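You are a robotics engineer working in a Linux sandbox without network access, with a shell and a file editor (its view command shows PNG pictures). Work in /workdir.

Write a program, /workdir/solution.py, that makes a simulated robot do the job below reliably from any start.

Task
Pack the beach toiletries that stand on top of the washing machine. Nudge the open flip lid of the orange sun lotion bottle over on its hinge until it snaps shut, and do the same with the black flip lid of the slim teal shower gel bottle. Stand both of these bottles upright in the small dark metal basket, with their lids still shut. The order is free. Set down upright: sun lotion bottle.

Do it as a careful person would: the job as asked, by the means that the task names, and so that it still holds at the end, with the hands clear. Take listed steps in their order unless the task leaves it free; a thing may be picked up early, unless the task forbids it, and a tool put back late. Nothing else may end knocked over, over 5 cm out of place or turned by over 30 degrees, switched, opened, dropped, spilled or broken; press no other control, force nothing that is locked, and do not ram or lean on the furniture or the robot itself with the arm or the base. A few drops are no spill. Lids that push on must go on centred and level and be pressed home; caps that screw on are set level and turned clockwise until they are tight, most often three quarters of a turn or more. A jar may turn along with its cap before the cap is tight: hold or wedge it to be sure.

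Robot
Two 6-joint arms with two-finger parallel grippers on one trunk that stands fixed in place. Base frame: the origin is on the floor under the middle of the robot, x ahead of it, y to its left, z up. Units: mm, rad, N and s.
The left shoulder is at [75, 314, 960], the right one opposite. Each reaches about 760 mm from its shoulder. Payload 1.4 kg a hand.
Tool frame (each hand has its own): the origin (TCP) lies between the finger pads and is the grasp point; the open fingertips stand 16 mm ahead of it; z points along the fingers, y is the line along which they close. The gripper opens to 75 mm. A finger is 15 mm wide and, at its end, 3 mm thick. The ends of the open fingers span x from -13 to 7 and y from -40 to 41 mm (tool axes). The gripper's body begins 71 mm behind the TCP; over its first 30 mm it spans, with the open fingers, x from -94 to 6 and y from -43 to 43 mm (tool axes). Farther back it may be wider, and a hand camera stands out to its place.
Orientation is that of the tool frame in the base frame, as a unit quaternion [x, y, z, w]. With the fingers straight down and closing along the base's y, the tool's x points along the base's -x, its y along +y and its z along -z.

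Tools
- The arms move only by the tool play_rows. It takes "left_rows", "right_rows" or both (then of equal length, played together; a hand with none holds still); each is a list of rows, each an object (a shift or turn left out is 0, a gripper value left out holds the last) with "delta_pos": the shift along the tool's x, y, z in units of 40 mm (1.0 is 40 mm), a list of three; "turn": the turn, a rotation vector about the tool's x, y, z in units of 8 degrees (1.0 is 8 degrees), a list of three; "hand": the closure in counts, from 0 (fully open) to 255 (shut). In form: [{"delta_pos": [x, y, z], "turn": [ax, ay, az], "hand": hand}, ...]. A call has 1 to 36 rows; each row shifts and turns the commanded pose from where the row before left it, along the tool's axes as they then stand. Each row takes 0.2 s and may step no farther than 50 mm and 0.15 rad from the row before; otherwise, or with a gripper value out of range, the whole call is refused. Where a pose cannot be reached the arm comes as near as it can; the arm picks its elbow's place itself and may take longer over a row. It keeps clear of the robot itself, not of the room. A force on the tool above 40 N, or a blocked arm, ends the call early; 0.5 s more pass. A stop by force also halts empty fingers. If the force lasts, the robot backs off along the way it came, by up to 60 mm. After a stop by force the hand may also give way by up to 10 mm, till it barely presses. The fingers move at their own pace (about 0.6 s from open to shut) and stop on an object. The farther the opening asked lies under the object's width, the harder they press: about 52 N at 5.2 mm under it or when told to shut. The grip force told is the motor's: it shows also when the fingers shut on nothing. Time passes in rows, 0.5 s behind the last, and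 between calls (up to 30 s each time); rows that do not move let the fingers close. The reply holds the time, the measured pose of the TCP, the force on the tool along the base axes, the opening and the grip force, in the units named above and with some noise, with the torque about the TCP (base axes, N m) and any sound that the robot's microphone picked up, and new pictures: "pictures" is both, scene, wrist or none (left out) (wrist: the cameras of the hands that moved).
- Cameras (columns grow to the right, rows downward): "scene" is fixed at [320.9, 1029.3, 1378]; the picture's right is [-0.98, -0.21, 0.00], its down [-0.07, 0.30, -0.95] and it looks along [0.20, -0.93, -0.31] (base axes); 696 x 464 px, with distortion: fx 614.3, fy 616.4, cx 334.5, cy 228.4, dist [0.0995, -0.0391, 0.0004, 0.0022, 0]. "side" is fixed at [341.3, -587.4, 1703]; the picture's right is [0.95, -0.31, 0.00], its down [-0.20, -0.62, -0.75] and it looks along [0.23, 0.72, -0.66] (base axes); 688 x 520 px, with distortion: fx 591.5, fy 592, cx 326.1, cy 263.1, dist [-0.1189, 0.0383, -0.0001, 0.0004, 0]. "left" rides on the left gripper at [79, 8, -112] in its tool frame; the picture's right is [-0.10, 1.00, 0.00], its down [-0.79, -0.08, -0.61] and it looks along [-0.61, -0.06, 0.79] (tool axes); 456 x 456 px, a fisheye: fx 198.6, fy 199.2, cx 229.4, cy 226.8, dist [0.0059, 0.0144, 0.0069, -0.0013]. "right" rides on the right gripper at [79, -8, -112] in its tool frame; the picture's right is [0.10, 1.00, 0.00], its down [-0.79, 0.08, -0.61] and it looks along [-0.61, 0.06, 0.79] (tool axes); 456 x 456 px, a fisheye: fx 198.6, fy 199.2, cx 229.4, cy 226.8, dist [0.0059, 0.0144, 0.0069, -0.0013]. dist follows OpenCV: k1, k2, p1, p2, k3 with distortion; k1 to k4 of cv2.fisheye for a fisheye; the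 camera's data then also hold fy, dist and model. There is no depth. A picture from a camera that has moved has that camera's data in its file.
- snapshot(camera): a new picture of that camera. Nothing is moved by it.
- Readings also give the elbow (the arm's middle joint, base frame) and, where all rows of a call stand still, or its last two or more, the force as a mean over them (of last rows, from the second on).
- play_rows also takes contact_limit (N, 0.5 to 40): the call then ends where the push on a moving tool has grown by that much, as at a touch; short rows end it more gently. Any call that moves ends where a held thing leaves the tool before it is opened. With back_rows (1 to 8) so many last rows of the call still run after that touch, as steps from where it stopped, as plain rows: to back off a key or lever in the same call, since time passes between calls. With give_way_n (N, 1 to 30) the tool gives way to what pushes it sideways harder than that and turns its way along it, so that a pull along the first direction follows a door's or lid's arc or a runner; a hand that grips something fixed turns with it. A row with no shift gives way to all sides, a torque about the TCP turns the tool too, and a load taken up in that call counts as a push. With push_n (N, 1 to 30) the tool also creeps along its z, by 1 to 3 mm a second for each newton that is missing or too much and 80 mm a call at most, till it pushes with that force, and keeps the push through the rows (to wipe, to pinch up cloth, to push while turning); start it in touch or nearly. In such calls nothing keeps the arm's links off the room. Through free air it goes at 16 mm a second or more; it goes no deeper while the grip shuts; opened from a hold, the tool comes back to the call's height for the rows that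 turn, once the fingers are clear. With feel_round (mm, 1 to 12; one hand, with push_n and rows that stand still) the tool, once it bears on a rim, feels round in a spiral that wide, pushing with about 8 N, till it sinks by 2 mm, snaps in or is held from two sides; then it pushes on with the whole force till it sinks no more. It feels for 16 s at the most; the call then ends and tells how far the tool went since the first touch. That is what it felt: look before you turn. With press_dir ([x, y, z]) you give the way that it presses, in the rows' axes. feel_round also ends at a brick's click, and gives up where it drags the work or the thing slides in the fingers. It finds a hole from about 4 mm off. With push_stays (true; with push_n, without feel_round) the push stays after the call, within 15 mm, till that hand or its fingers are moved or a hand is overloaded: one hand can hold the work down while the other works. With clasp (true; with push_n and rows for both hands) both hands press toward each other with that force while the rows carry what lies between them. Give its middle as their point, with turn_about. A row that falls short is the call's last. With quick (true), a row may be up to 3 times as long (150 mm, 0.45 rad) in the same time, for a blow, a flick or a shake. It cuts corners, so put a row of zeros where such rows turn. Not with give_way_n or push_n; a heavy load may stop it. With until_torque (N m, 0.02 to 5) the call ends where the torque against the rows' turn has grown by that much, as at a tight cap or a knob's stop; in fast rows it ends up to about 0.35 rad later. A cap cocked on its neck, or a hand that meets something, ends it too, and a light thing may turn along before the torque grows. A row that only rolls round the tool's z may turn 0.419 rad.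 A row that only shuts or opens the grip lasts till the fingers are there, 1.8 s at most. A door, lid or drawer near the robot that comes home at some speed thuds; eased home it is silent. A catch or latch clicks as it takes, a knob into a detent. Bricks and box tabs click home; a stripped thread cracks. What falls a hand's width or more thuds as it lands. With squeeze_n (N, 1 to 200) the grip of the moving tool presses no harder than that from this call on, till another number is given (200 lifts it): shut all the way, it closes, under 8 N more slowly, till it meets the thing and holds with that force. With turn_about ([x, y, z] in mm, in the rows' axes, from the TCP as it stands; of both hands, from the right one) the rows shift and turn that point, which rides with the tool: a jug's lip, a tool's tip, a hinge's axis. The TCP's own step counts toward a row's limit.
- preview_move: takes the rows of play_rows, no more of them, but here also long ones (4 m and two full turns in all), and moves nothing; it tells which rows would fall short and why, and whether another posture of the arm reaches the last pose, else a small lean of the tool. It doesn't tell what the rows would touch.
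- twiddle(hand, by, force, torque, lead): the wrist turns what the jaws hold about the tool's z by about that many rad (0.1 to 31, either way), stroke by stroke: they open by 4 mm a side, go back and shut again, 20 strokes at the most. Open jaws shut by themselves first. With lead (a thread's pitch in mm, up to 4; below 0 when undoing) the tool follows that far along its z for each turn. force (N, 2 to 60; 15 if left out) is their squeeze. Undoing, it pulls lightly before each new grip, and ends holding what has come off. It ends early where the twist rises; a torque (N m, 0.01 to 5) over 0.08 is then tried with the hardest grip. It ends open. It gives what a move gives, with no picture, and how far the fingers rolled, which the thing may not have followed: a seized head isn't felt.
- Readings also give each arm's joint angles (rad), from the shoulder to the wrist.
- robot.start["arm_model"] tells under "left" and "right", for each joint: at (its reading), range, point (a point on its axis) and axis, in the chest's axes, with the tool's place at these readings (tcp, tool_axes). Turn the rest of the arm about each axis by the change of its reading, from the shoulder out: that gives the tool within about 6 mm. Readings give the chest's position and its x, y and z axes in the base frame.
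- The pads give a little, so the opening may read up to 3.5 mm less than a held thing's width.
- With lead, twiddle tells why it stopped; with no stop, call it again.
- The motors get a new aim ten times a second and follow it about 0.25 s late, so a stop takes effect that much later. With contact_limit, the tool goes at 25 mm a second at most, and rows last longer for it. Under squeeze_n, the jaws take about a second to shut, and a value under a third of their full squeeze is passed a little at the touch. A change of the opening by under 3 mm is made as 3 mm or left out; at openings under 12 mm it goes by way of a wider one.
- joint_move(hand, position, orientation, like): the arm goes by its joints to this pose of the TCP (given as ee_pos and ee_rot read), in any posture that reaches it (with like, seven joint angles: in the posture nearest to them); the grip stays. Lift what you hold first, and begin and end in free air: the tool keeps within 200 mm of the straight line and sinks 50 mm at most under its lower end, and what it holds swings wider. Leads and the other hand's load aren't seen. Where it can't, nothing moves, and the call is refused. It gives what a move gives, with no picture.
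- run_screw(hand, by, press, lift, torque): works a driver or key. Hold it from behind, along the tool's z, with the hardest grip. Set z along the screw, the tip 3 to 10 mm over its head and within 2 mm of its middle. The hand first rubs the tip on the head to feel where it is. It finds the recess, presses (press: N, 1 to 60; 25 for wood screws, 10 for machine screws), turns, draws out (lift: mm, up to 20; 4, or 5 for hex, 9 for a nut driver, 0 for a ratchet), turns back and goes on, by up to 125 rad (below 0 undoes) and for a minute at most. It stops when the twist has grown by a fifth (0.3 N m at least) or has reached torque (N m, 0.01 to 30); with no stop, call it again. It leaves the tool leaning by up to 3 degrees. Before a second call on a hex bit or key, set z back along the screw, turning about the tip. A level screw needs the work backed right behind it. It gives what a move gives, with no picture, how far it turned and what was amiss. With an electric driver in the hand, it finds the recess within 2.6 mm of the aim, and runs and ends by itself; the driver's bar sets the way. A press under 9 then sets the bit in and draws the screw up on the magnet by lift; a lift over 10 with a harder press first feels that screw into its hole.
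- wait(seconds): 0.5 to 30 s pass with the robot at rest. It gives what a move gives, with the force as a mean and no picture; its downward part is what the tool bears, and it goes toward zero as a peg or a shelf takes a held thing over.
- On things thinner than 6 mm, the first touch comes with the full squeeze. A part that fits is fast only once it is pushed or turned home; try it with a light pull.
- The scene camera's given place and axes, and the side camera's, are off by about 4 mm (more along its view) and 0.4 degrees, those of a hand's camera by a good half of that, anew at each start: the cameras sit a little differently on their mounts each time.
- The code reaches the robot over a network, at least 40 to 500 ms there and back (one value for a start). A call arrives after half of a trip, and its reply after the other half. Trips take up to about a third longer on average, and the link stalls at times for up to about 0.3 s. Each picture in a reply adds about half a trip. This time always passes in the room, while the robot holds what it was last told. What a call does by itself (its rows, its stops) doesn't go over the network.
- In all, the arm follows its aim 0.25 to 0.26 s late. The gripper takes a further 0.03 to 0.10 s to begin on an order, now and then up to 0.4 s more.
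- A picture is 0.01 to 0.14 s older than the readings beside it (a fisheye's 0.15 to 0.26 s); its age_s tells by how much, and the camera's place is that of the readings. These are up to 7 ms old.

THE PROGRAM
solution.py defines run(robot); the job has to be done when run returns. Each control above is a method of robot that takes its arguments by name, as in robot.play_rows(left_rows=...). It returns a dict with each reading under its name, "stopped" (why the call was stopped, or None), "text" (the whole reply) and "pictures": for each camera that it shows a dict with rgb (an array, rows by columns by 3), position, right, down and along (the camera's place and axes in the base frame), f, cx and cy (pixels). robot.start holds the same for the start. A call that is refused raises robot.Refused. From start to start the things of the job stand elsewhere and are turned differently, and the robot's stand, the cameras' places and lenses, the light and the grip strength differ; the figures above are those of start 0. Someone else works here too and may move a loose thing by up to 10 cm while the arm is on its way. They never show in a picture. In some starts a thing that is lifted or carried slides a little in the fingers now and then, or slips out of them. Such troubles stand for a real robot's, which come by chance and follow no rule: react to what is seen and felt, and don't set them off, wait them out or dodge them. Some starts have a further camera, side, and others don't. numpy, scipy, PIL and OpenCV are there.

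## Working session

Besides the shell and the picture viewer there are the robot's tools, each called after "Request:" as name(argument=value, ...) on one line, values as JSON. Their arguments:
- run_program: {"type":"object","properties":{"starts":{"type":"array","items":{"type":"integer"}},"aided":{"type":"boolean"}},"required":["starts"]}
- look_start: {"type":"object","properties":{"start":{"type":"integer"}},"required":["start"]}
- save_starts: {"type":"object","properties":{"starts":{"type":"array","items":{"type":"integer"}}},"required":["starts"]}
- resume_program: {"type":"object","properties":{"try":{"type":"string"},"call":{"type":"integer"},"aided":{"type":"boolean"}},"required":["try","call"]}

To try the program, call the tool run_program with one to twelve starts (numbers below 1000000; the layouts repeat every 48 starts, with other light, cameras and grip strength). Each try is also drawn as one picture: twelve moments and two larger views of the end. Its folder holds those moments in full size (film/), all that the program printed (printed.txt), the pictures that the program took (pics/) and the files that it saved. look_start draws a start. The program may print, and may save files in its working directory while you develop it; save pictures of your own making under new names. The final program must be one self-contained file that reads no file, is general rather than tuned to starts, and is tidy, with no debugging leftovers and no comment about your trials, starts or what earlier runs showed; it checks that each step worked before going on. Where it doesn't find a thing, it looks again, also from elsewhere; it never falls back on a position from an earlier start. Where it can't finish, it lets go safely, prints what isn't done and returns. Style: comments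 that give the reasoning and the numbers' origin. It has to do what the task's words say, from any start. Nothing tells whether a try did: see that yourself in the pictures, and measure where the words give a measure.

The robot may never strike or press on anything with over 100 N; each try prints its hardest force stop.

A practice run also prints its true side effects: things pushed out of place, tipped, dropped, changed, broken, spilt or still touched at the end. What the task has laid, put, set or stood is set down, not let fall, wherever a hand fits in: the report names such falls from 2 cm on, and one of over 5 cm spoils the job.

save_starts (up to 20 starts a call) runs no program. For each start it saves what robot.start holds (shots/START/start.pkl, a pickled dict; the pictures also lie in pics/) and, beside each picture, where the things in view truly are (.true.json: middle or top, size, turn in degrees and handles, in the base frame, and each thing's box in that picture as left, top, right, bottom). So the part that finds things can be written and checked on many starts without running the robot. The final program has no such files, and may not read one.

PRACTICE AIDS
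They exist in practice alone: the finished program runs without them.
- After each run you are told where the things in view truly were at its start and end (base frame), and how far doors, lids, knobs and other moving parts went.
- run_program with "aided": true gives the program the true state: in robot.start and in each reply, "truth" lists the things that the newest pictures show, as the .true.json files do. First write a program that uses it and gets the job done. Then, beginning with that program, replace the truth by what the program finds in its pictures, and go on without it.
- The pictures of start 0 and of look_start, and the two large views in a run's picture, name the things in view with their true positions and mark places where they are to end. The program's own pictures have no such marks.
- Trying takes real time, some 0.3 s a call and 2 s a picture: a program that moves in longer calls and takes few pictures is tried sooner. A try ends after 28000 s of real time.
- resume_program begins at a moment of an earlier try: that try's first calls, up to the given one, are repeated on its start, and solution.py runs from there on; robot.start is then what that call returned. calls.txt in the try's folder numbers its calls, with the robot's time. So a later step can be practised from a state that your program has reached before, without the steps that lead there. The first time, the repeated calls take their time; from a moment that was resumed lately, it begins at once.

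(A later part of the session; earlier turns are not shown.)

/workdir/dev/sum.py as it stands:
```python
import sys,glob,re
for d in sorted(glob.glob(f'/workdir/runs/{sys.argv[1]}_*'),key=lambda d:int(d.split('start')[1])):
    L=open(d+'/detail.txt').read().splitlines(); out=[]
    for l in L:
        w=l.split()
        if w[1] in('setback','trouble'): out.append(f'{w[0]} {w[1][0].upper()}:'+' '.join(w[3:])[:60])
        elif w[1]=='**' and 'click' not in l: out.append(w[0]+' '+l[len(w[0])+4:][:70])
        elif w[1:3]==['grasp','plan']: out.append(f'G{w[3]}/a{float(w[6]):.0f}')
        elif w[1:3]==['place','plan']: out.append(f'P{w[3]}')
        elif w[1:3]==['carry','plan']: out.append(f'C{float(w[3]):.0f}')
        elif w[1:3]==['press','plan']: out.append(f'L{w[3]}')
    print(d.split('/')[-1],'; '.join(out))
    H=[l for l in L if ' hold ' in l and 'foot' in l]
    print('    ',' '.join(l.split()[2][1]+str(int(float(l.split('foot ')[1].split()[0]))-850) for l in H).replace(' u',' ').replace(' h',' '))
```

Request:
run_program(starts=[14,15,16,17,19,20,21,22], aided=true)

```text
start 14: the program ran to its end; ended at 383 s after 300 calls; force stops 0; side effects: none; picture: runs/027_start14/film.png
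truly, at the start (base frame, mm): orange sun lotion bottle flip lid middle [562.0, 233.0, 1016.0], turned to 80.0 degrees (shut 0.0, open 150.0); teal shower gel bottle flip lid middle [525.0, -166.0, 1036.0], turned to 80.0 degrees (shut 0.0, open 150.0); sun lotion bottle middle [561.0, 248.0, 926.0], turned -177.0 degrees; top basket top [595.0, 27.0, 854.0], turned -151.0 degrees; shower gel bottle middle [537.0, -157.0, 936.0], turned 127.0 degrees; washing machine start button middle [494.0, -225.0, 760.0], slid to -0.0 (shut 0.0, open 2.0); tumble dryer water tank middle [548.0, -412.0, 768.0], slid to 0.0 (shut 0.0, open 200.0); washing machine soap drawer middle [577.0, 216.0, 770.0], slid to 0.0 (shut 0.0, open 200.0); washing machine power button middle [494.0, -120.0, 760.0], slid to -0.0 (shut 0.0, open 2.0); washing machine program dial middle [486.0, 35.0, 776.0], turned to 0.0 degrees (shut 0.0, open 315.0); tumble dryer program dial middle [466.0, -595.0, 776.0], turned to 0.0 degrees (shut 0.0, open 315.0); wire basket middle [595.0, 27.0, 902.0], turned -151.0 degrees; laundry liquid bottle middle [780.0, 200.0, 950.0], turned -90.0 degrees; laundry liquid bottle cap middle [780.0, 200.0, 1043.0], turned -90.0 degrees; t-shirt middle [767.0, -554.0, 880.0], its own corners [[713.0, -399.0, 858.0], [829.0, -392.0, 855.0], [685.0, -499.0, 856.0], [851.0, -496.0, 861.0]], 26% lying open
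truly, at the end (base frame, mm): orange sun lotion bottle flip lid middle [586.0, 89.0, 1010.0], turned to -0.0 degrees (shut 0.0, open 150.0); teal shower gel bottle flip lid middle [605.0, 1.0, 1030.0], turned to -0.0 degrees (shut 0.0, open 150.0); sun lotion bottle middle [586.0, 89.0, 930.0], turned -156.0 degrees; top basket top [595.0, 27.0, 854.0], turned -151.0 degrees; shower gel bottle middle [605.0, 0.0, 940.0], turned -151.0 degrees; washing machine start button middle [494.0, -225.0, 760.0], slid to -0.0 (shut 0.0, open 2.0); laundry liquid bottle cap middle [780.0, 200.0, 1043.0], turned -90.0 degrees; washing machine power button middle [494.0, -120.0, 760.0], slid to -0.0 (shut 0.0, open 2.0); wire basket middle [595.0, 27.0, 902.0], turned -151.0 degrees; washing machine soap drawer middle [577.0, 216.0, 770.0], slid to 0.0 (shut 0.0, open 200.0); tumble dryer water tank middle [548.0, -412.0, 768.0], slid to 0.0 (shut 0.0, open 200.0); washing machine program dial middle [486.0, 35.0, 776.0], turned to 0.0 degrees (shut 0.0, open 315.0); laundry liquid bottle middle [780.0, 200.0, 950.0], turned -90.0 degrees; fabric conditioner bottle cap middle [780.0, 60.0, 1043.0], turned -90.0 degrees
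truly, parts that move: orange sun lotion bottle flip lid turns from 0 (shut) to 150 (open) degrees: 80 at the start, -0 to 80 on the way, -0 at the end; teal shower gel bottle flip lid turns from 0 (shut) to 150 (open) degrees: 80 at the start, -0 to 80 on the way, -0 at the end; washing machine start button slides from 0 (shut) to 2 (open) mm: -0 at the start, -0 to -0 on the way, -0 at the end; tumble dryer water tank slides from 0 (shut) to 200 (open) mm: 0 at the start, 0 to 0 on the way, 0 at the end; washing machine soap drawer slides from 0 (shut) to 200 (open) mm: 0 at the start, 0 to 0 on the way, 0 at the end; washing machine power button slides from 0 (shut) to 2 (open) mm: -0 at the start, -0 to -0 on the way, -0 at the end; washing machine program dial turns from 0 (shut) to 315 (open) degrees: 0 at the start, 0 to 0 on the way, 0 at the end; tumble dryer program dial turns from 0 (shut) to 315 (open) degrees: 0 at the start, 0 to 0 on the way, 0 at the end
Done: both bottles stand shut in the basket.

start 15: the program ran to its end; ended at 373 s after 289 calls; force stops 0; side effects: none; picture: runs/027_start15/film.png
truly, at the start (base frame, mm): orange sun lotion bottle flip lid middle [514.0, 193.0, 1016.0], turned to 80.0 degrees (shut 0.0, open 150.0); teal shower gel bottle flip lid middle [566.0, -135.0, 1036.0], turned to 80.0 degrees (shut 0.0, open 150.0); sun lotion bottle middle [528.0, 191.0, 926.0], turned 80.0 degrees; top basket top [584.0, 8.0, 854.0], turned 106.0 degrees; shower gel bottle middle [572.0, -148.0, 936.0], turned 26.0 degrees; washing machine start button middle [494.0, -275.0, 760.0], slid to -0.0 (shut 0.0, open 2.0); washing machine power button middle [494.0, -170.0, 760.0], slid to -0.0 (shut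 0.0, open 2.0); tumble dryer water tank middle [548.0, -462.0, 768.0], slid to 0.0 (shut 0.0, open 200.0); washing machine soap drawer middle [577.0, 166.0, 770.0], slid to 0.0 (shut 0.0, open 200.0); washing machine program dial middle [486.0, -15.0, 776.0], turned to 0.0 degrees (shut 0.0, open 315.0); wire basket middle [584.0, 8.0, 902.0], turned 106.0 degrees; tumble dryer program dial middle [466.0, -645.0, 776.0], turned to 0.0 degrees (shut 0.0, open 315.0); laundry liquid bottle middle [780.0, 150.0, 950.0], turned -90.0 degrees; laundry liquid bottle cap middle [780.0, 150.0, 1043.0], turned -90.0 degrees
truly, at the end (base frame, mm): orange sun lotion bottle flip lid middle [634.0, 45.0, 1010.0], turned to -0.0 degrees (shut 0.0, open 150.0); teal shower gel bottle flip lid middle [561.0, -17.0, 1030.0], turned to -0.0 degrees (shut 0.0, open 150.0); sun lotion bottle middle [634.0, 45.0, 930.0], turned 119.0 degrees; top basket top [584.0, 8.0, 854.0], turned 106.0 degrees; shower gel bottle middle [560.0, -17.0, 940.0], turned 31.0 degrees; washing machine start button middle [494.0, -275.0, 760.0], slid to -0.0 (shut 0.0, open 2.0); washing machine power button middle [494.0, -170.0, 760.0], slid to -0.0 (shut 0.0, open 2.0); laundry liquid bottle cap middle [780.0, 150.0, 1043.0], turned -90.0 degrees; wire basket middle [584.0, 8.0, 902.0], turned 106.0 degrees; washing machine soap drawer middle [577.0, 166.0, 770.0], slid to 0.0 (shut 0.0, open 200.0); washing machine program dial middle [486.0, -15.0, 776.0], turned to 0.0 degrees (shut 0.0, open 315.0); tumble dryer water tank middle [548.0, -462.0, 768.0], slid to 0.0 (shut 0.0, open 200.0); laundry liquid bottle middle [780.0, 150.0, 950.0], turned -90.0 degrees
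truly, parts that move: orange sun lotion bottle flip lid turns from 0 (shut) to 150 (open) degrees: 80 at the start, -0 to 80 on the way, -0 at the end; teal shower gel bottle flip lid turns from 0 (shut) to 150 (open) degrees: 80 at the start, -0 to 80 on the way, -0 at the end; washing machine start button slides from 0 (shut) to 2 (open) mm: -0 at the start, -0 to -0 on the way, -0 at the end; washing machine power button slides from 0 (shut) to 2 (open) mm: -0 at the start, -0 to -0 on the way, -0 at the end; tumble dryer water tank slides from 0 (shut) to 200 (open) mm: 0 at the start, 0 to 0 on the way, 0 at the end; washing machine soap drawer slides from 0 (shut) to 200 (open) mm: 0 at the start, 0 to 0 on the way, 0 at the end; washing machine program dial turns from 0 (shut) to 315 (open) degrees: 0 at the start, 0 to 0 on the way, 0 at the end; tumble dryer program dial turns from 0 (shut) to 315 (open) degrees: 0 at the start, 0 to 0 on the way, 0 at the end
Done: both bottles stand shut in the basket.

start 16: the program ran to its end; ended at 408 s after 328 calls; force stops 0; side effects: none; picture: runs/027_start16/film.png
truly, at the start (base frame, mm): orange sun lotion bottle flip lid middle [558.0, 150.0, 1016.0], turned to 80.0 degrees (shut 0.0, open 150.0); teal shower gel bottle flip lid middle [534.0, -193.0, 1036.0], turned to 80.0 degrees (shut 0.0, open 150.0); sun lotion bottle middle [548.0, 161.0, 926.0], turned -138.0 degrees; top basket top [596.0, -34.0, 854.0], turned -85.0 degrees; shower gel bottle middle [521.0, -188.0, 936.0], turned -112.0 degrees; washing machine start button middle [494.0, -275.0, 760.0], slid to -0.0 (shut 0.0, open 2.0); washing machine power button middle [494.0, -170.0, 760.0], slid to -0.0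 (shut 0.0, open 2.0); washing machine soap drawer middle [577.0, 166.0, 770.0], slid to 0.0 (shut 0.0, open 200.0); tumble dryer water tank middle [548.0, -462.0, 768.0], slid to 0.0 (shut 0.0, open 200.0); washing machine program dial middle [486.0, -15.0, 776.0], turned to 0.0 degrees (shut 0.0, open 315.0); wire basket middle [596.0, -34.0, 902.0], turned -85.0 degrees; tumble dryer program dial middle [466.0, -645.0, 776.0], turned to 0.0 degrees (shut 0.0, open 315.0); laundry liquid bottle middle [780.0, 150.0, 950.0], turned -90.0 degrees; laundry liquid bottle cap middle [780.0, 150.0, 1043.0], turned -90.0 degrees
truly, at the end (base frame, mm): orange sun lotion bottle flip lid middle [627.0, 8.0, 1010.0], turned to -0.0 degrees (shut 0.0, open 150.0); teal shower gel bottle flip lid middle [633.0, -66.0, 1030.0], turned to -0.0 degrees (shut 0.0, open 150.0); sun lotion bottle middle [627.0, 8.0, 930.0], turned 171.0 degrees; top basket top [596.0, -34.0, 854.0], turned -85.0 degrees; shower gel bottle middle [633.0, -66.0, 940.0], turned -157.0 degrees; washing machine start button middle [494.0, -275.0, 760.0], slid to -0.0 (shut 0.0, open 2.0); washing machine power button middle [494.0, -170.0, 760.0], slid to -0.0 (shut 0.0, open 2.0); laundry liquid bottle cap middle [780.0, 150.0, 1043.0], turned -90.0 degrees; wire basket middle [596.0, -34.0, 902.0], turned -85.0 degrees; washing machine soap drawer middle [577.0, 166.0, 770.0], slid to 0.0 (shut 0.0, open 200.0); laundry liquid bottle middle [780.0, 150.0, 950.0], turned -90.0 degrees
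truly, parts that move: orange sun lotion bottle flip lid turns from 0 (shut) to 150 (open) degrees: 80 at the start, -0 to 80 on the way, -0 at the end; teal shower gel bottle flip lid turns from 0 (shut) to 150 (open) degrees: 80 at the start, -0 to 80 on the way, -0 at the end; washing machine start button slides from 0 (shut) to 2 (open) mm: -0 at the start, -0 to -0 on the way, -0 at the end; washing machine power button slides from 0 (shut) to 2 (open) mm: -0 at the start, -0 to -0 on the way, -0 at the end; washing machine soap drawer slides from 0 (shut) to 200 (open) mm: 0 at the start, 0 to 0 on the way, 0 at the end; tumble dryer water tank slides from 0 (shut) to 200 (open) mm: 0 at the start, 0 to 0 on the way, 0 at the end; washing machine program dial turns from 0 (shut) to 315 (open) degrees: 0 at the start, 0 to 0 on the way, 0 at the end; tumble dryer program dial turns from 0 (shut) to 315 (open) degrees: 0 at the start, 0 to 0 on the way, 0 at the end
Done: both bottles stand shut in the basket.

start 17: the program ran to its end; ended at 366 s after 313 calls; force stops 0; side effects: none; picture: runs/027_start17/film.png
truly, at the start (base frame, mm): orange sun lotion bottle flip lid middle [709.0, 231.0, 1016.0], turned to 80.0 degrees (shut 0.0, open 150.0); teal shower gel bottle flip lid middle [593.0, -170.0, 1036.0], turned to 80.0 degrees (shut 0.0, open 150.0); sun lotion bottle middle [723.0, 235.0, 926.0], turned 105.0 degrees; top basket top [660.0, 40.0, 854.0], turned -173.0 degrees; shower gel bottle middle [582.0, -160.0, 936.0], turned -132.0 degrees; washing machine start button middle [544.0, -275.0, 760.0], slid to -0.0 (shut 0.0, open 2.0); washing machine power button middle [544.0, -170.0, 760.0], slid to -0.0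 (shut 0.0, open 2.0); tumble dryer water tank middle [598.0, -462.0, 768.0], slid to 0.0 (shut 0.0, open 200.0); washing machine soap drawer middle [627.0, 166.0, 770.0], slid to 0.0 (shut 0.0, open 200.0); washing machine program dial middle [536.0, -15.0, 776.0], turned to 0.0 degrees (shut 0.0, open 315.0); wire basket middle [660.0, 40.0, 902.0], turned -173.0 degrees; tumble dryer program dial middle [516.0, -645.0, 776.0], turned to 0.0 degrees (shut 0.0, open 315.0)
truly, at the end (base frame, mm): orange sun lotion bottle flip lid middle [633.0, 94.0, 1010.0], turned to -0.0 degrees (shut 0.0, open 150.0); teal shower gel bottle flip lid middle [657.0, -5.0, 1030.0], turned to -0.0 degrees (shut 0.0, open 150.0); sun lotion bottle middle [633.0, 94.0, 930.0], turned 152.0 degrees; top basket top [660.0, 40.0, 854.0], turned -173.0 degrees; shower gel bottle middle [657.0, -6.0, 940.0], turned -147.0 degrees; washing machine start button middle [544.0, -275.0, 760.0], slid to -0.0 (shut 0.0, open 2.0); washing machine power button middle [544.0, -170.0, 760.0], slid to -0.0 (shut 0.0, open 2.0); wire basket middle [660.0, 40.0, 902.0], turned -173.0 degrees; washing machine soap drawer middle [627.0, 166.0, 770.0], slid to 0.0 (shut 0.0, open 200.0)
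truly, parts that move: orange sun lotion bottle flip lid turns from 0 (shut) to 150 (open) degrees: 80 at the start, -0 to 80 on the way, -0 at the end; teal shower gel bottle flip lid turns from 0 (shut) to 150 (open) degrees: 80 at the start, -0 to 80 on the way, -0 at the end; washing machine start button slides from 0 (shut) to 2 (open) mm: -0 at the start, -0 to -0 on the way, -0 at the end; washing machine power button slides from 0 (shut) to 2 (open) mm: -0 at the start, -0 to -0 on the way, -0 at the end; tumble dryer water tank slides from 0 (shut) to 200 (open) mm: 0 at the start, 0 to 0 on the way, 0 at the end; washing machine soap drawer slides from 0 (shut) to 200 (open) mm: 0 at the start, 0 to 0 on the way, 0 at the end; washing machine program dial turns from 0 (shut) to 315 (open) degrees: 0 at the start, 0 to 0 on the way, 0 at the end; tumble dryer program dial turns from 0 (shut) to 315 (open) degrees: 0 at the start, 0 to 0 on the way, 0 at the end
Done: both bottles stand shut in the basket.

start 19: the program ran to its end; ended at 401 s after 291 calls; force stops 0; side effects: none; picture: runs/027_start19/film.png
truly, at the start (base frame, mm): orange sun lotion bottle flip lid middle [640.0, 210.0, 1016.0], turned to 80.0 degrees (shut 0.0, open 150.0); teal shower gel bottle flip lid middle [592.0, -133.0, 1036.0], turned to 80.0 degrees (shut 0.0, open 150.0); sun lotion bottle middle [628.0, 201.0, 926.0], turned -53.0 degrees; top basket top [609.0, 41.0, 854.0], turned -98.0 degrees; shower gel bottle middle [581.0, -123.0, 936.0], turned -132.0 degrees; washing machine start button middle [494.0, -225.0, 760.0], slid to -0.0 (shut 0.0, open 2.0); tumble dryer water tank middle [548.0, -412.0, 768.0], slid to 0.0 (shut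 0.0, open 200.0); washing machine soap drawer middle [577.0, 216.0, 770.0], slid to 0.0 (shut 0.0, open 200.0); washing machine power button middle [494.0, -120.0, 760.0], slid to -0.0 (shut 0.0, open 2.0); washing machine program dial middle [486.0, 35.0, 776.0], turned to 0.0 degrees (shut 0.0, open 315.0); tumble dryer program dial middle [466.0, -595.0, 776.0], turned to 0.0 degrees (shut 0.0, open 315.0); wire basket middle [609.0, 41.0, 902.0], turned -98.0 degrees; laundry liquid bottle middle [780.0, 200.0, 950.0], turned -90.0 degrees; laundry liquid bottle cap middle [780.0, 200.0, 1043.0], turned -90.0 degrees; t-shirt middle [767.0, -554.0, 880.0], its own corners [[713.0, -399.0, 858.0], [829.0, -392.0, 855.0], [685.0, -499.0, 856.0], [851.0, -496.0, 861.0]], 26% lying open
truly, at the end (base frame, mm): orange sun lotion bottle flip lid middle [642.0, 77.0, 1010.0], turned to -0.0 degrees (shut 0.0, open 150.0); teal shower gel bottle flip lid middle [646.0, 1.0, 1030.0], turned to -0.0 degrees (shut 0.0, open 150.0); sun lotion bottle middle [642.0, 77.0, 930.0], turned -23.0 degrees; top basket top [609.0, 41.0, 854.0], turned -98.0 degrees; shower gel bottle middle [646.0, 1.0, 940.0], turned -171.0 degrees; washing machine start button middle [494.0, -225.0, 760.0], slid to -0.0 (shut 0.0, open 2.0); laundry liquid bottle cap middle [780.0, 200.0, 1043.0], turned -90.0 degrees; washing machine power button middle [494.0, -120.0, 760.0], slid to -0.0 (shut 0.0, open 2.0); wire basket middle [609.0, 41.0, 902.0], turned -98.0 degrees; tumble dryer water tank middle [548.0, -412.0, 768.0], slid to 0.0 (shut 0.0, open 200.0); washing machine soap drawer middle [577.0, 216.0, 770.0], slid to 0.0 (shut 0.0, open 200.0); washing machine program dial middle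 [486.0, 35.0, 776.0], turned to 0.0 degrees (shut 0.0, open 315.0); laundry liquid bottle middle [780.0, 200.0, 950.0], turned -90.0 degrees; fabric conditioner bottle cap middle [780.0, 60.0, 1043.0], turned -90.0 degrees
truly, parts that move: orange sun lotion bottle flip lid turns from 0 (shut) to 150 (open) degrees: 80 at the start, -0 to 80 on the way, -0 at the end; teal shower gel bottle flip lid turns from 0 (shut) to 150 (open) degrees: 80 at the start, -0 to 80 on the way, -0 at the end; washing machine start button slides from 0 (shut) to 2 (open) mm: -0 at the start, -0 to -0 on the way, -0 at the end; tumble dryer water tank slides from 0 (shut) to 200 (open) mm: 0 at the start, 0 to 0 on the way, 0 at the end; washing machine soap drawer slides from 0 (shut) to 200 (open) mm: 0 at the start, 0 to 0 on the way, 0 at the end; washing machine power button slides from 0 (shut) to 2 (open) mm: -0 at the start, -0 to -0 on the way, -0 at the end; washing machine program dial turns from 0 (shut) to 315 (open) degrees: 0 at the start, 0 to 0 on the way, 0 at the end; tumble dryer program dial turns from 0 (shut) to 315 (open) degrees: 0 at the start, 0 to 0 on the way, 0 at the end
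Done: both bottles stand shut in the basket.

start 20: the program ran to its end; ended at 342 s after 307 calls; force stops 0; side effects: none; picture: runs/027_start20/film.png
truly, at the start (base frame, mm): orange sun lotion bottle flip lid middle [733.0, 230.0, 1016.0], turned to 80.0 degrees (shut 0.0, open 150.0); teal shower gel bottle flip lid middle [580.0, -266.0, 1036.0], turned to 80.0 degrees (shut 0.0, open 150.0); sun lotion bottle middle [736.0, 244.0, 926.0], turned 167.0 degrees; top basket top [592.0, -14.0, 854.0], turned -29.0 degrees; shower gel bottle middle [577.0, -252.0, 936.0], turned -169.0 degrees; washing machine start button middle [494.0, -275.0, 760.0], slid to -0.0 (shut 0.0, open 2.0); washing machine power button middle [494.0, -170.0, 760.0], slid to -0.0 (shut 0.0, open 2.0); tumble dryer water tank middle [548.0, -462.0, 768.0], slid to 0.0 (shut 0.0, open 200.0); washing machine soap drawer middle [577.0, 166.0, 770.0], slid to 0.0 (shut 0.0, open 200.0); washing machine program dial middle [486.0, -15.0, 776.0], turned to 0.0 degrees (shut 0.0, open 315.0); wire basket middle [592.0, -14.0, 902.0], turned -29.0 degrees; tumble dryer program dial middle [466.0, -645.0, 776.0], turned to 0.0 degrees (shut 0.0, open 315.0); laundry liquid bottle middle [780.0, 150.0, 950.0], turned -90.0 degrees; laundry liquid bottle cap middle [780.0, 150.0, 1043.0], turned -90.0 degrees
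truly, at the end (base frame, mm): orange sun lotion bottle flip lid middle [601.0, 29.0, 1010.0], turned to -0.0 degrees (shut 0.0, open 150.0); teal shower gel bottle flip lid middle [597.0, -80.0, 1030.0], turned to -0.0 degrees (shut 0.0, open 150.0); sun lotion bottle middle [601.0, 29.0, 930.0], turned 153.0 degrees; top basket top [592.0, -14.0, 854.0], turned -29.0 degrees; shower gel bottle middle [597.0, -80.0, 940.0], turned 159.0 degrees; washing machine start button middle [494.0, -275.0, 760.0], slid to -0.0 (shut 0.0, open 2.0); washing machine power button middle [494.0, -170.0, 760.0], slid to -0.0 (shut 0.0, open 2.0); laundry liquid bottle cap middle [780.0, 150.0, 1043.0], turned -90.0 degrees; wire basket middle [592.0, -14.0, 902.0], turned -29.0 degrees; washing machine soap drawer middle [577.0, 166.0, 770.0], slid to 0.0 (shut 0.0, open 200.0); washing machine program dial middle [486.0, -15.0, 776.0], turned to 0.0 degrees (shut 0.0, open 315.0); tumble dryer water tank middle [548.0, -462.0, 768.0], slid to 0.0 (shut 0.0, open 200.0)
truly, parts that move: orange sun lotion bottle flip lid turns from 0 (shut) to 150 (open) degrees: 80 at the start, -0 to 80 on the way, -0 at the end; teal shower gel bottle flip lid turns from 0 (shut) to 150 (open) degrees: 80 at the start, -0 to 80 on the way, -0 at the end; washing machine start button slides from 0 (shut) to 2 (open) mm: -0 at the start, -0 to -0 on the way, -0 at the end; washing machine power button slides from 0 (shut) to 2 (open) mm: -0 at the start, -0 to -0 on the way, -0 at the end; tumble dryer water tank slides from 0 (shut) to 200 (open) mm: 0 at the start, 0 to 0 on the way, 0 at the end; washing machine soap drawer slides from 0 (shut) to 200 (open) mm: 0 at the start, 0 to 0 on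 the way, 0 at the end; washing machine program dial turns from 0 (shut) to 315 (open) degrees: 0 at the start, 0 to 0 on the way, 0 at the end; tumble dryer program dial turns from 0 (shut) to 315 (open) degrees: 0 at the start, 0 to 0 on the way, 0 at the end
Done: both bottles stand shut in the basket.

start 21: the program ran to its end; ended at 329 s after 313 calls; force stops 0; side effects: none; picture: runs/027_start21/film.png
truly, at the start (base frame, mm): orange sun lotion bottle flip lid middle [655.0, 189.0, 1016.0], turned to 80.0 degrees (shut 0.0, open 150.0); teal shower gel bottle flip lid middle [611.0, -219.0, 1036.0], turned to 80.0 degrees (shut 0.0, open 150.0); sun lotion bottle middle [670.0, 190.0, 926.0], turned 95.0 degrees; top basket top [633.0, -31.0, 854.0], turned 102.0 degrees; shower gel bottle middle [625.0, -217.0, 936.0], turned 96.0 degrees; washing machine start button middle [544.0, -225.0, 760.0], slid to -0.0 (shut 0.0, open 2.0); tumble dryer water tank middle [598.0, -412.0, 768.0], slid to 0.0 (shut 0.0, open 200.0); washing machine power button middle [544.0, -120.0, 760.0], slid to -0.0 (shut 0.0, open 2.0); washing machine soap drawer middle [627.0, 216.0, 770.0], slid to 0.0 (shut 0.0, open 200.0); washing machine program dial middle [536.0, 35.0, 776.0], turned to 0.0 degrees (shut 0.0, open 315.0); tumble dryer program dial middle [516.0, -595.0, 776.0], turned to 0.0 degrees (shut 0.0, open 315.0); wire basket middle [633.0, -31.0, 902.0], turned 102.0 degrees; laundry liquid bottle middle [830.0, 200.0, 950.0], turned -90.0 degrees
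truly, at the end (base frame, mm): orange sun lotion bottle flip lid middle [601.0, -2.0, 1010.0], turned to -0.0 degrees (shut 0.0, open 150.0); teal shower gel bottle flip lid middle [618.0, -71.0, 1030.0], turned to -0.0 degrees (shut 0.0, open 150.0); sun lotion bottle middle [601.0, -2.0, 930.0], turned 177.0 degrees; top basket top [633.0, -31.0, 854.0], turned 102.0 degrees; shower gel bottle middle [619.0, -72.0, 940.0], turned -158.0 degrees; washing machine start button middle [544.0, -225.0, 760.0], slid to -0.0 (shut 0.0, open 2.0); washing machine soap drawer middle [627.0, 216.0, 770.0], slid to 0.0 (shut 0.0, open 200.0); washing machine power button middle [544.0, -120.0, 760.0], slid to -0.0 (shut 0.0, open 2.0); wire basket middle [633.0, -31.0, 902.0], turned 102.0 degrees; washing machine program dial middle [536.0, 35.0, 776.0], turned to 0.0 degrees (shut 0.0, open 315.0); laundry liquid bottle cap middle [830.0, 200.0, 1043.0], turned -90.0 degrees; tumble dryer water tank middle [598.0, -412.0, 768.0], slid to 0.0 (shut 0.0, open 200.0)
truly, parts that move: orange sun lotion bottle flip lid turns from 0 (shut) to 150 (open) degrees: 80 at the start, -0 to 80 on the way, -0 at the end; teal shower gel bottle flip lid turns from 0 (shut) to 150 (open) degrees: 80 at the start, -0 to 80 on the way, -0 at the end; washing machine start button slides from 0 (shut) to 2 (open) mm: -0 at the start, -0 to -0 on the way, -0 at the end; tumble dryer water tank slides from 0 (shut) to 200 (open) mm: 0 at the start, 0 to 0 on the way, 0 at the end; washing machine power button slides from 0 (shut) to 2 (open) mm: -0 at the start, -0 to -0 on the way, -0 at the end; washing machine soap drawer slides from 0 (shut) to 200 (open) mm: 0 at the start, 0 to 0 on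 the way, 0 at the end; washing machine program dial turns from 0 (shut) to 315 (open) degrees: 0 at the start, 0 to 0 on the way, 0 at the end; tumble dryer program dial turns from 0 (shut) to 315 (open) degrees: 0 at the start, 0 to 0 on the way, 0 at the end
Done: both bottles stand shut in the basket.

start 22: the program ran to its end; ended at 381 s after 329 calls; force stops 0; side effects: none; picture: runs/027_start22/film.png
truly, at the start (base frame, mm): orange sun lotion bottle flip lid middle [671.0, 240.0, 1016.0], turned to 80.0 degrees (shut 0.0, open 150.0); teal shower gel bottle flip lid middle [678.0, -194.0, 1036.0], turned to 80.0 degrees (shut 0.0, open 150.0); sun lotion bottle middle [680.0, 251.0, 926.0], turned 139.0 degrees; top basket top [604.0, 94.0, 854.0], turned 88.0 degrees; shower gel bottle middle [682.0, -208.0, 936.0], turned 15.0 degrees; washing machine start button middle [494.0, -225.0, 760.0], slid to -0.0 (shut 0.0, open 2.0); tumble dryer water tank middle [548.0, -412.0, 768.0], slid to 0.0 (shut 0.0, open 200.0); washing machine soap drawer middle [577.0, 216.0, 770.0], slid to 0.0 (shut 0.0, open 200.0); washing machine power button middle [494.0, -120.0, 760.0], slid to -0.0 (shut 0.0, open 2.0); wire basket middle [604.0, 94.0, 902.0], turned 88.0 degrees; washing machine program dial middle [486.0, 35.0, 776.0], turned to 0.0 degrees (shut 0.0, open 315.0); tumble dryer program dial middle [466.0, -595.0, 776.0], turned to 0.0 degrees (shut 0.0, open 315.0); laundry liquid bottle middle [780.0, 200.0, 950.0], turned -90.0 degrees; laundry liquid bottle cap middle [780.0, 200.0, 1043.0], turned -90.0 degrees; t-shirt middle [767.0, -554.0, 880.0], its own corners [[713.0, -399.0, 858.0], [829.0, -392.0, 855.0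], [685.0, -499.0, 856.0], [851.0, -496.0, 861.0]], 26% lying open
truly, at the end (base frame, mm): orange sun lotion bottle flip lid middle [579.0, 120.0, 1010.0], turned to -0.0 degrees (shut 0.0, open 150.0); teal shower gel bottle flip lid middle [575.0, 59.0, 1030.0], turned to -0.0 degrees (shut 0.0, open 150.0); sun lotion bottle middle [579.0, 120.0, 930.0], turned 159.0 degrees; top basket top [604.0, 94.0, 854.0], turned 88.0 degrees; shower gel bottle middle [575.0, 59.0, 940.0], turned 17.0 degrees; wire basket middle [604.0, 94.0, 902.0], turned 88.0 degrees; laundry liquid bottle cap middle [780.0, 200.0, 1043.0], turned -90.0 degrees; washing machine start button middle [494.0, -225.0, 760.0], slid to -0.0 (shut 0.0, open 2.0); washing machine soap drawer middle [577.0, 216.0, 770.0], slid to 0.0 (shut 0.0, open 200.0); washing machine power button middle [494.0, -120.0, 760.0], slid to -0.0 (shut 0.0, open 2.0); washing machine program dial middle [486.0, 35.0, 776.0], turned to 0.0 degrees (shut 0.0, open 315.0); tumble dryer water tank middle [548.0, -412.0, 768.0], slid to 0.0 (shut 0.0, open 200.0); laundry liquid bottle middle [780.0, 200.0, 950.0], turned -90.0 degrees; fabric conditioner bottle cap middle [780.0, 60.0, 1043.0], turned -90.0 degrees
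truly, parts that move: orange sun lotion bottle flip lid turns from 0 (shut) to 150 (open) degrees: 80 at the start, -0 to 80 on the way, -0 at the end; teal shower gel bottle flip lid turns from 0 (shut) to 150 (open) degrees: 80 at the start, -0 to 80 on the way, -0 at the end; washing machine start button slides from 0 (shut) to 2 (open) mm: -0 at the start, -0 to -0 on the way, -0 at the end; tumble dryer water tank slides from 0 (shut) to 200 (open) mm: 0 at the start, 0 to 0 on the way, 0 at the end; washing machine soap drawer slides from 0 (shut) to 200 (open) mm: 0 at the start, 0 to 0 on the way, 0 at the end; washing machine power button slides from 0 (shut) to 2 (open) mm: -0 at the start, -0 to -0 on the way, -0 at the end; washing machine program dial turns from 0 (shut) to 315 (open) degrees: 0 at the start, 0 to 0 on the way, 0 at the end; tumble dryer program dial turns from 0 (shut) to 315 (open) degrees: 0 at the start, 0 to 0 on the way, 0 at the end
Done: both bottles stand shut in the basket.
```

```bash
cd /workdir/dev; python3 sum.py 027; for s in 14 15 16 17 19 20 21 22; do grep -h "press [0-9]" ../runs/027_start$s/detail.txt | awk '{printf "%s ", $3}'; echo; done
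```

```text
027_start14 L0.96; L1.0; G0.77/a0; P0.94; C16; G1.0/a9; P1.00; C37
     u0 15 36 54 54 52 52 4 0 22 11 35 48 48 52 45 49 4
027_start15 L1.0; L0.99; G0.87/a31; P0.75; C12; G1.0/a1; P1.00; C26
     u-1 10 32 60 48 52 47 62 56 4 0 18 45 54 52 49 4
027_start16 L1.0; L1.0; G0.92/a46; P1.00; C21; G1.0/a3; P1.00; C21
     h0 16 37 63 51 48 53 50 4 0 23 13 42 57 53 50 54 54 4 3
027_start17 L0.96; L1.0; G0.88/a28; P0.92; C16; G1.0/a24; P1.00; C50
     u0 11 34 53 50 53 55 58 4 0 22 32 70 51 50 48 49 4
027_start19 L1.0; L0.91; G1.0/a1; P1.00; C16; G0.91/a19; P1.00; C27
     u0 -1 11 34 50 52 51 51 3 0 20 12 40 48 52 49 50 49 4
027_start20 L0.95; L0.91; G0.79/a1; P0.73; C16; G1.0/a4; P1.00; C35
     h0 13 38 57 51 49 50 4 0 12 34 51 52 53 50 53 57 4
027_start21 L1.0; L1.0; G0.86/a29; P1.00; C20; G0.94/a36; P1.00; C22
     u0 10 32 47 47 48 50 48 48 4 0 12 41 53 52 52 50 4
027_start22 L0.99; L0.99; G1.0/a0; P1.00; C20; G1.0/a1; P0.89; C27
     h0 12 35 50 52 54 51 51 52 48 48 4 0 6 33 51 53 50 48 50 48 3
2 2 2 1 6 11 16 2 2 2 1 6 11 16 
2 2 2 1 6 11 16 2 2 2 1 6 11 
2 2 2 1 6 11 2 2 2 1 6 11 16 21 26 32 
2 2 2 1 6 11 2 2 2 1 6 11 16 21 
2 2 2 1 6 11 16 21 2 2 2 1 6 11 
2 2 2 1 6 11 16 2 2 2 1 6 11 16 21 26 
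2 2 2 1 6 11 2 2 2 1 6 
2 2 2 1 6 11 16 21 26 2 2 2 1 6 11 16 
```

Request:
run_program(starts=[23,24,26,27,28,29,30,31,32,33,34,35], aided=true)

```text
start 23: the program ran to its end; ended at 503 s after 328 calls; force stops 0; side effects: none; picture: runs/028_start23/film.png
truly, at the start (base frame, mm): orange sun lotion bottle flip lid middle [709.0, 217.0, 1016.0], turned to 80.0 degrees (shut 0.0, open 150.0); teal shower gel bottle flip lid middle [654.0, -222.0, 1036.0], turned to 80.0 degrees (shut 0.0, open 150.0); sun lotion bottle middle [695.0, 214.0, 926.0], turned -79.0 degrees; top basket top [593.0, 11.0, 854.0], turned 151.0 degrees; shower gel bottle middle [640.0, -221.0, 936.0], turned -96.0 degrees; washing machine start button middle [494.0, -225.0, 760.0], slid to -0.0 (shut 0.0, open 2.0); tumble dryer water tank middle [548.0, -412.0, 768.0], slid to 0.0 (shut 0.0, open 200.0); washing machine soap drawer middle [577.0, 216.0, 770.0], slid to 0.0 (shut 0.0, open 200.0); washing machine power button middle [494.0, -120.0, 760.0], slid to -0.0 (shut 0.0, open 2.0); washing machine program dial middle [486.0, 35.0, 776.0], turned to 0.0 degrees (shut 0.0, open 315.0); tumble dryer program dial middle [466.0, -595.0, 776.0], turned to 0.0 degrees (shut 0.0, open 315.0); wire basket middle [593.0, 11.0, 902.0], turned 151.0 degrees; laundry liquid bottle middle [780.0, 200.0, 950.0], turned -90.0 degrees; laundry liquid bottle cap middle [780.0, 200.0, 1043.0], turned -90.0 degrees; t-shirt middle [767.0, -554.0, 880.0], its own corners [[713.0, -399.0, 858.0], [829.0, -392.0, 855.0], [685.0, -499.0, 856.0], [851.0, -496.0, 861.0]], 26% lying open
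truly, at the end (base frame, mm): orange sun lotion bottle flip lid middle [607.0, 68.0, 1010.0], turned to -0.0 degrees (shut 0.0, open 150.0); teal shower gel bottle flip lid middle [585.0, -30.0, 1030.0], turned to -0.0 degrees (shut 0.0, open 150.0); sun lotion bottle middle [607.0, 68.0, 930.0], turned -12.0 degrees; top basket top [593.0, 11.0, 854.0], turned 151.0 degrees; shower gel bottle middle [585.0, -30.0, 940.0], turned -17.0 degrees; washing machine start button middle [494.0, -225.0, 760.0], slid to -0.0 (shut 0.0, open 2.0); laundry liquid bottle cap middle [780.0, 200.0, 1043.0], turned -90.0 degrees; washing machine soap drawer middle [577.0, 216.0, 770.0], slid to 0.0 (shut 0.0, open 200.0); washing machine power button middle [494.0, -120.0, 760.0], slid to -0.0 (shut 0.0, open 2.0); wire basket middle [593.0, 11.0, 902.0], turned 151.0 degrees; tumble dryer water tank middle [548.0, -412.0, 768.0], slid to 0.0 (shut 0.0, open 200.0); washing machine program dial middle [486.0, 35.0, 776.0], turned to 0.0 degrees (shut 0.0, open 315.0); laundry liquid bottle middle [780.0, 200.0, 950.0], turned -90.0 degrees; fabric conditioner bottle cap middle [780.0, 60.0, 1043.0], turned -90.0 degrees
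truly, parts that move: orange sun lotion bottle flip lid turns from 0 (shut) to 150 (open) degrees: 80 at the start, -0 to 80 on the way, -0 at the end; teal shower gel bottle flip lid turns from 0 (shut) to 150 (open) degrees: 80 at the start, -0 to 80 on the way, -0 at the end; washing machine start button slides from 0 (shut) to 2 (open) mm: -0 at the start, -0 to -0 on the way, -0 at the end; tumble dryer water tank slides from 0 (shut) to 200 (open) mm: 0 at the start, 0 to 0 on the way, 0 at the end; washing machine soap drawer slides from 0 (shut) to 200 (open) mm: 0 at the start, 0 to 0 on the way, 0 at the end; washing machine power button slides from 0 (shut) to 2 (open) mm: -0 at the start, -0 to -0 on the way, -0 at the end; washing machine program dial turns from 0 (shut) to 315 (open) degrees: 0 at the start, 0 to 0 on the way, 0 at the end; tumble dryer program dial turns from 0 (shut) to 315 (open) degrees: 0 at the start, 0 to 0 on the way, 0 at the end
Done: both bottles stand shut in the basket.

start 24: the program ran to its end; ended at 435 s after 348 calls; force stops 0; side effects: none; picture: runs/028_start24/film.png
truly, at the start (base frame, mm): orange sun lotion bottle flip lid middle [689.0, 283.0, 1016.0], turned to 80.0 degrees (shut 0.0, open 150.0); teal shower gel bottle flip lid middle [636.0, -246.0, 1036.0], turned to 80.0 degrees (shut 0.0, open 150.0); sun lotion bottle middle [697.0, 295.0, 926.0], turned 148.0 degrees; top basket top [651.0, 70.0, 854.0], turned 83.0 degrees; shower gel bottle middle [647.0, -236.0, 936.0], turned 132.0 degrees; washing machine start button middle [544.0, -225.0, 760.0], slid to -0.0 (shut 0.0, open 2.0); tumble dryer water tank middle [598.0, -412.0, 768.0], slid to 0.0 (shut 0.0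, open 200.0); washing machine power button middle [544.0, -120.0, 760.0], slid to -0.0 (shut 0.0, open 2.0); washing machine soap drawer middle [627.0, 216.0, 770.0], slid to 0.0 (shut 0.0, open 200.0); washing machine program dial middle [536.0, 35.0, 776.0], turned to 0.0 degrees (shut 0.0, open 315.0); tumble dryer program dial middle [516.0, -595.0, 776.0], turned to 0.0 degrees (shut 0.0, open 315.0); wire basket middle [651.0, 70.0, 902.0], turned 83.0 degrees; laundry liquid bottle middle [830.0, 200.0, 950.0], turned -90.0 degrees
truly, at the end (base frame, mm): orange sun lotion bottle flip lid middle [625.0, 111.0, 1010.0], turned to -0.0 degrees (shut 0.0, open 150.0); teal shower gel bottle flip lid middle [622.0, 43.0, 1030.0], turned to -0.0 degrees (shut 0.0, open 150.0); sun lotion bottle middle [625.0, 110.0, 930.0], turned 167.0 degrees; shower gel bottle middle [622.0, 42.0, 940.0], turned -168.0 degrees; washing machine start button middle [544.0, -225.0, 760.0], slid to -0.0 (shut 0.0, open 2.0); wire basket middle [651.0, 70.0, 902.0], turned 83.0 degrees; washing machine power button middle [544.0, -120.0, 760.0], slid to -0.0 (shut 0.0, open 2.0); washing machine soap drawer middle [627.0, 216.0, 770.0], slid to 0.0 (shut 0.0, open 200.0); tumble dryer water tank middle [598.0, -412.0, 768.0], slid to 0.0 (shut 0.0, open 200.0); washing machine program dial middle [536.0, 35.0, 776.0], turned to 0.0 degrees (shut 0.0, open 315.0); laundry liquid bottle cap middle [830.0, 200.0, 1043.0], turned -90.0 degrees
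truly, parts that move: orange sun lotion bottle flip lid turns from 0 (shut) to 150 (open) degrees: 80 at the start, -0 to 80 on the way, -0 at the end; teal shower gel bottle flip lid turns from 0 (shut) to 150 (open) degrees: 80 at the start, -0 to 80 on the way, -0 at the end; washing machine start button slides from 0 (shut) to 2 (open) mm: -0 at the start, -0 to -0 on the way, -0 at the end; tumble dryer water tank slides from 0 (shut) to 200 (open) mm: 0 at the start, 0 to 0 on the way, 0 at the end; washing machine power button slides from 0 (shut) to 2 (open) mm: -0 at the start, -0 to -0 on the way, -0 at the end; washing machine soap drawer slides from 0 (shut) to 200 (open) mm: 0 at the start, 0 to 0 on the way, 0 at the end; washing machine program dial turns from 0 (shut) to 315 (open) degrees: 0 at the start, 0 to 0 on the way, 0 at the end; tumble dryer program dial turns from 0 (shut) to 315 (open) degrees: 0 at the start, 0 to 0 on the way, 0 at the end
Done: both bottles stand shut in the basket.

start 26: the program ran to its end; ended at 312 s after 297 calls; force stops 0; side effects: none; picture: runs/028_start26/film.png
truly, at the start (base frame, mm): orange sun lotion bottle flip lid middle [597.0, 140.0, 1016.0], turned to 80.0 degrees (shut 0.0, open 150.0); teal shower gel bottle flip lid middle [651.0, -271.0, 1036.0], turned to 80.0 degrees (shut 0.0, open 150.0); sun lotion bottle middle [589.0, 128.0, 926.0], turned -33.0 degrees; top basket top [599.0, -29.0, 854.0], turned 89.0 degrees; shower gel bottle middle [660.0, -260.0, 936.0], turned 142.0 degrees; washing machine start button middle [494.0, -275.0, 760.0], slid to -0.0 (shut 0.0, open 2.0); washing machine power button middle [494.0, -170.0, 760.0], slid to -0.0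 (shut 0.0, open 2.0); tumble dryer water tank middle [548.0, -462.0, 768.0], slid to 0.0 (shut 0.0, open 200.0); washing machine soap drawer middle [577.0, 166.0, 770.0], slid to 0.0 (shut 0.0, open 200.0); washing machine program dial middle [486.0, -15.0, 776.0], turned to 0.0 degrees (shut 0.0, open 315.0); wire basket middle [599.0, -29.0, 902.0], turned 89.0 degrees; tumble dryer program dial middle [466.0, -645.0, 776.0], turned to 0.0 degrees (shut 0.0, open 315.0); laundry liquid bottle middle [780.0, 150.0, 950.0], turned -90.0 degrees; laundry liquid bottle cap middle [780.0, 150.0, 1043.0], turned -90.0 degrees
truly, at the end (base frame, mm): orange sun lotion bottle flip lid middle [557.0, 7.0, 1010.0], turned to -0.0 degrees (shut 0.0, open 150.0); teal shower gel bottle flip lid middle [574.0, -62.0, 1030.0], turned to -0.0 degrees (shut 0.0, open 150.0); sun lotion bottle middle [558.0, 7.0, 930.0], turned -22.0 degrees; top basket top [599.0, -29.0, 854.0], turned 89.0 degrees; shower gel bottle middle [574.0, -63.0, 940.0], turned -162.0 degrees; washing machine start button middle [494.0, -275.0, 760.0], slid to -0.0 (shut 0.0, open 2.0); washing machine power button middle [494.0, -170.0, 760.0], slid to -0.0 (shut 0.0, open 2.0); wire basket middle [599.0, -29.0, 902.0], turned 89.0 degrees; laundry liquid bottle cap middle [780.0, 150.0, 1043.0], turned -90.0 degrees; washing machine soap drawer middle [577.0, 166.0, 770.0], slid to 0.0 (shut 0.0, open 200.0); washing machine program dial middle [486.0, -15.0, 776.0], turned to 0.0 degrees (shut 0.0, open 315.0); tumble dryer water tank middle [548.0, -462.0, 768.0], slid to 0.0 (shut 0.0, open 200.0)
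truly, parts that move: orange sun lotion bottle flip lid turns from 0 (shut) to 150 (open) degrees: 80 at the start, -0 to 80 on the way, -0 at the end; teal shower gel bottle flip lid turns from 0 (shut) to 150 (open) degrees: 80 at the start, -0 to 80 on the way, -0 at the end; washing machine start button slides from 0 (shut) to 2 (open) mm: -0 at the start, -0 to -0 on the way, -0 at the end; washing machine power button slides from 0 (shut) to 2 (open) mm: -0 at the start, -0 to -0 on the way, -0 at the end; tumble dryer water tank slides from 0 (shut) to 200 (open) mm: 0 at the start, 0 to 0 on the way, 0 at the end; washing machine soap drawer slides from 0 (shut) to 200 (open) mm: 0 at the start, 0 to 0 on the way, 0 at the end; washing machine program dial turns from 0 (shut) to 315 (open) degrees: 0 at the start, 0 to 0 on the way, 0 at the end; tumble dryer program dial turns from 0 (shut) to 315 (open) degrees: 0 at the start, 0 to 0 on the way, 0 at the end
Done: both bottles stand shut in the basket.

start 27: the program ran to its end; ended at 349 s after 317 calls; force stops 0; side effects: none; picture: runs/028_start27/film.png
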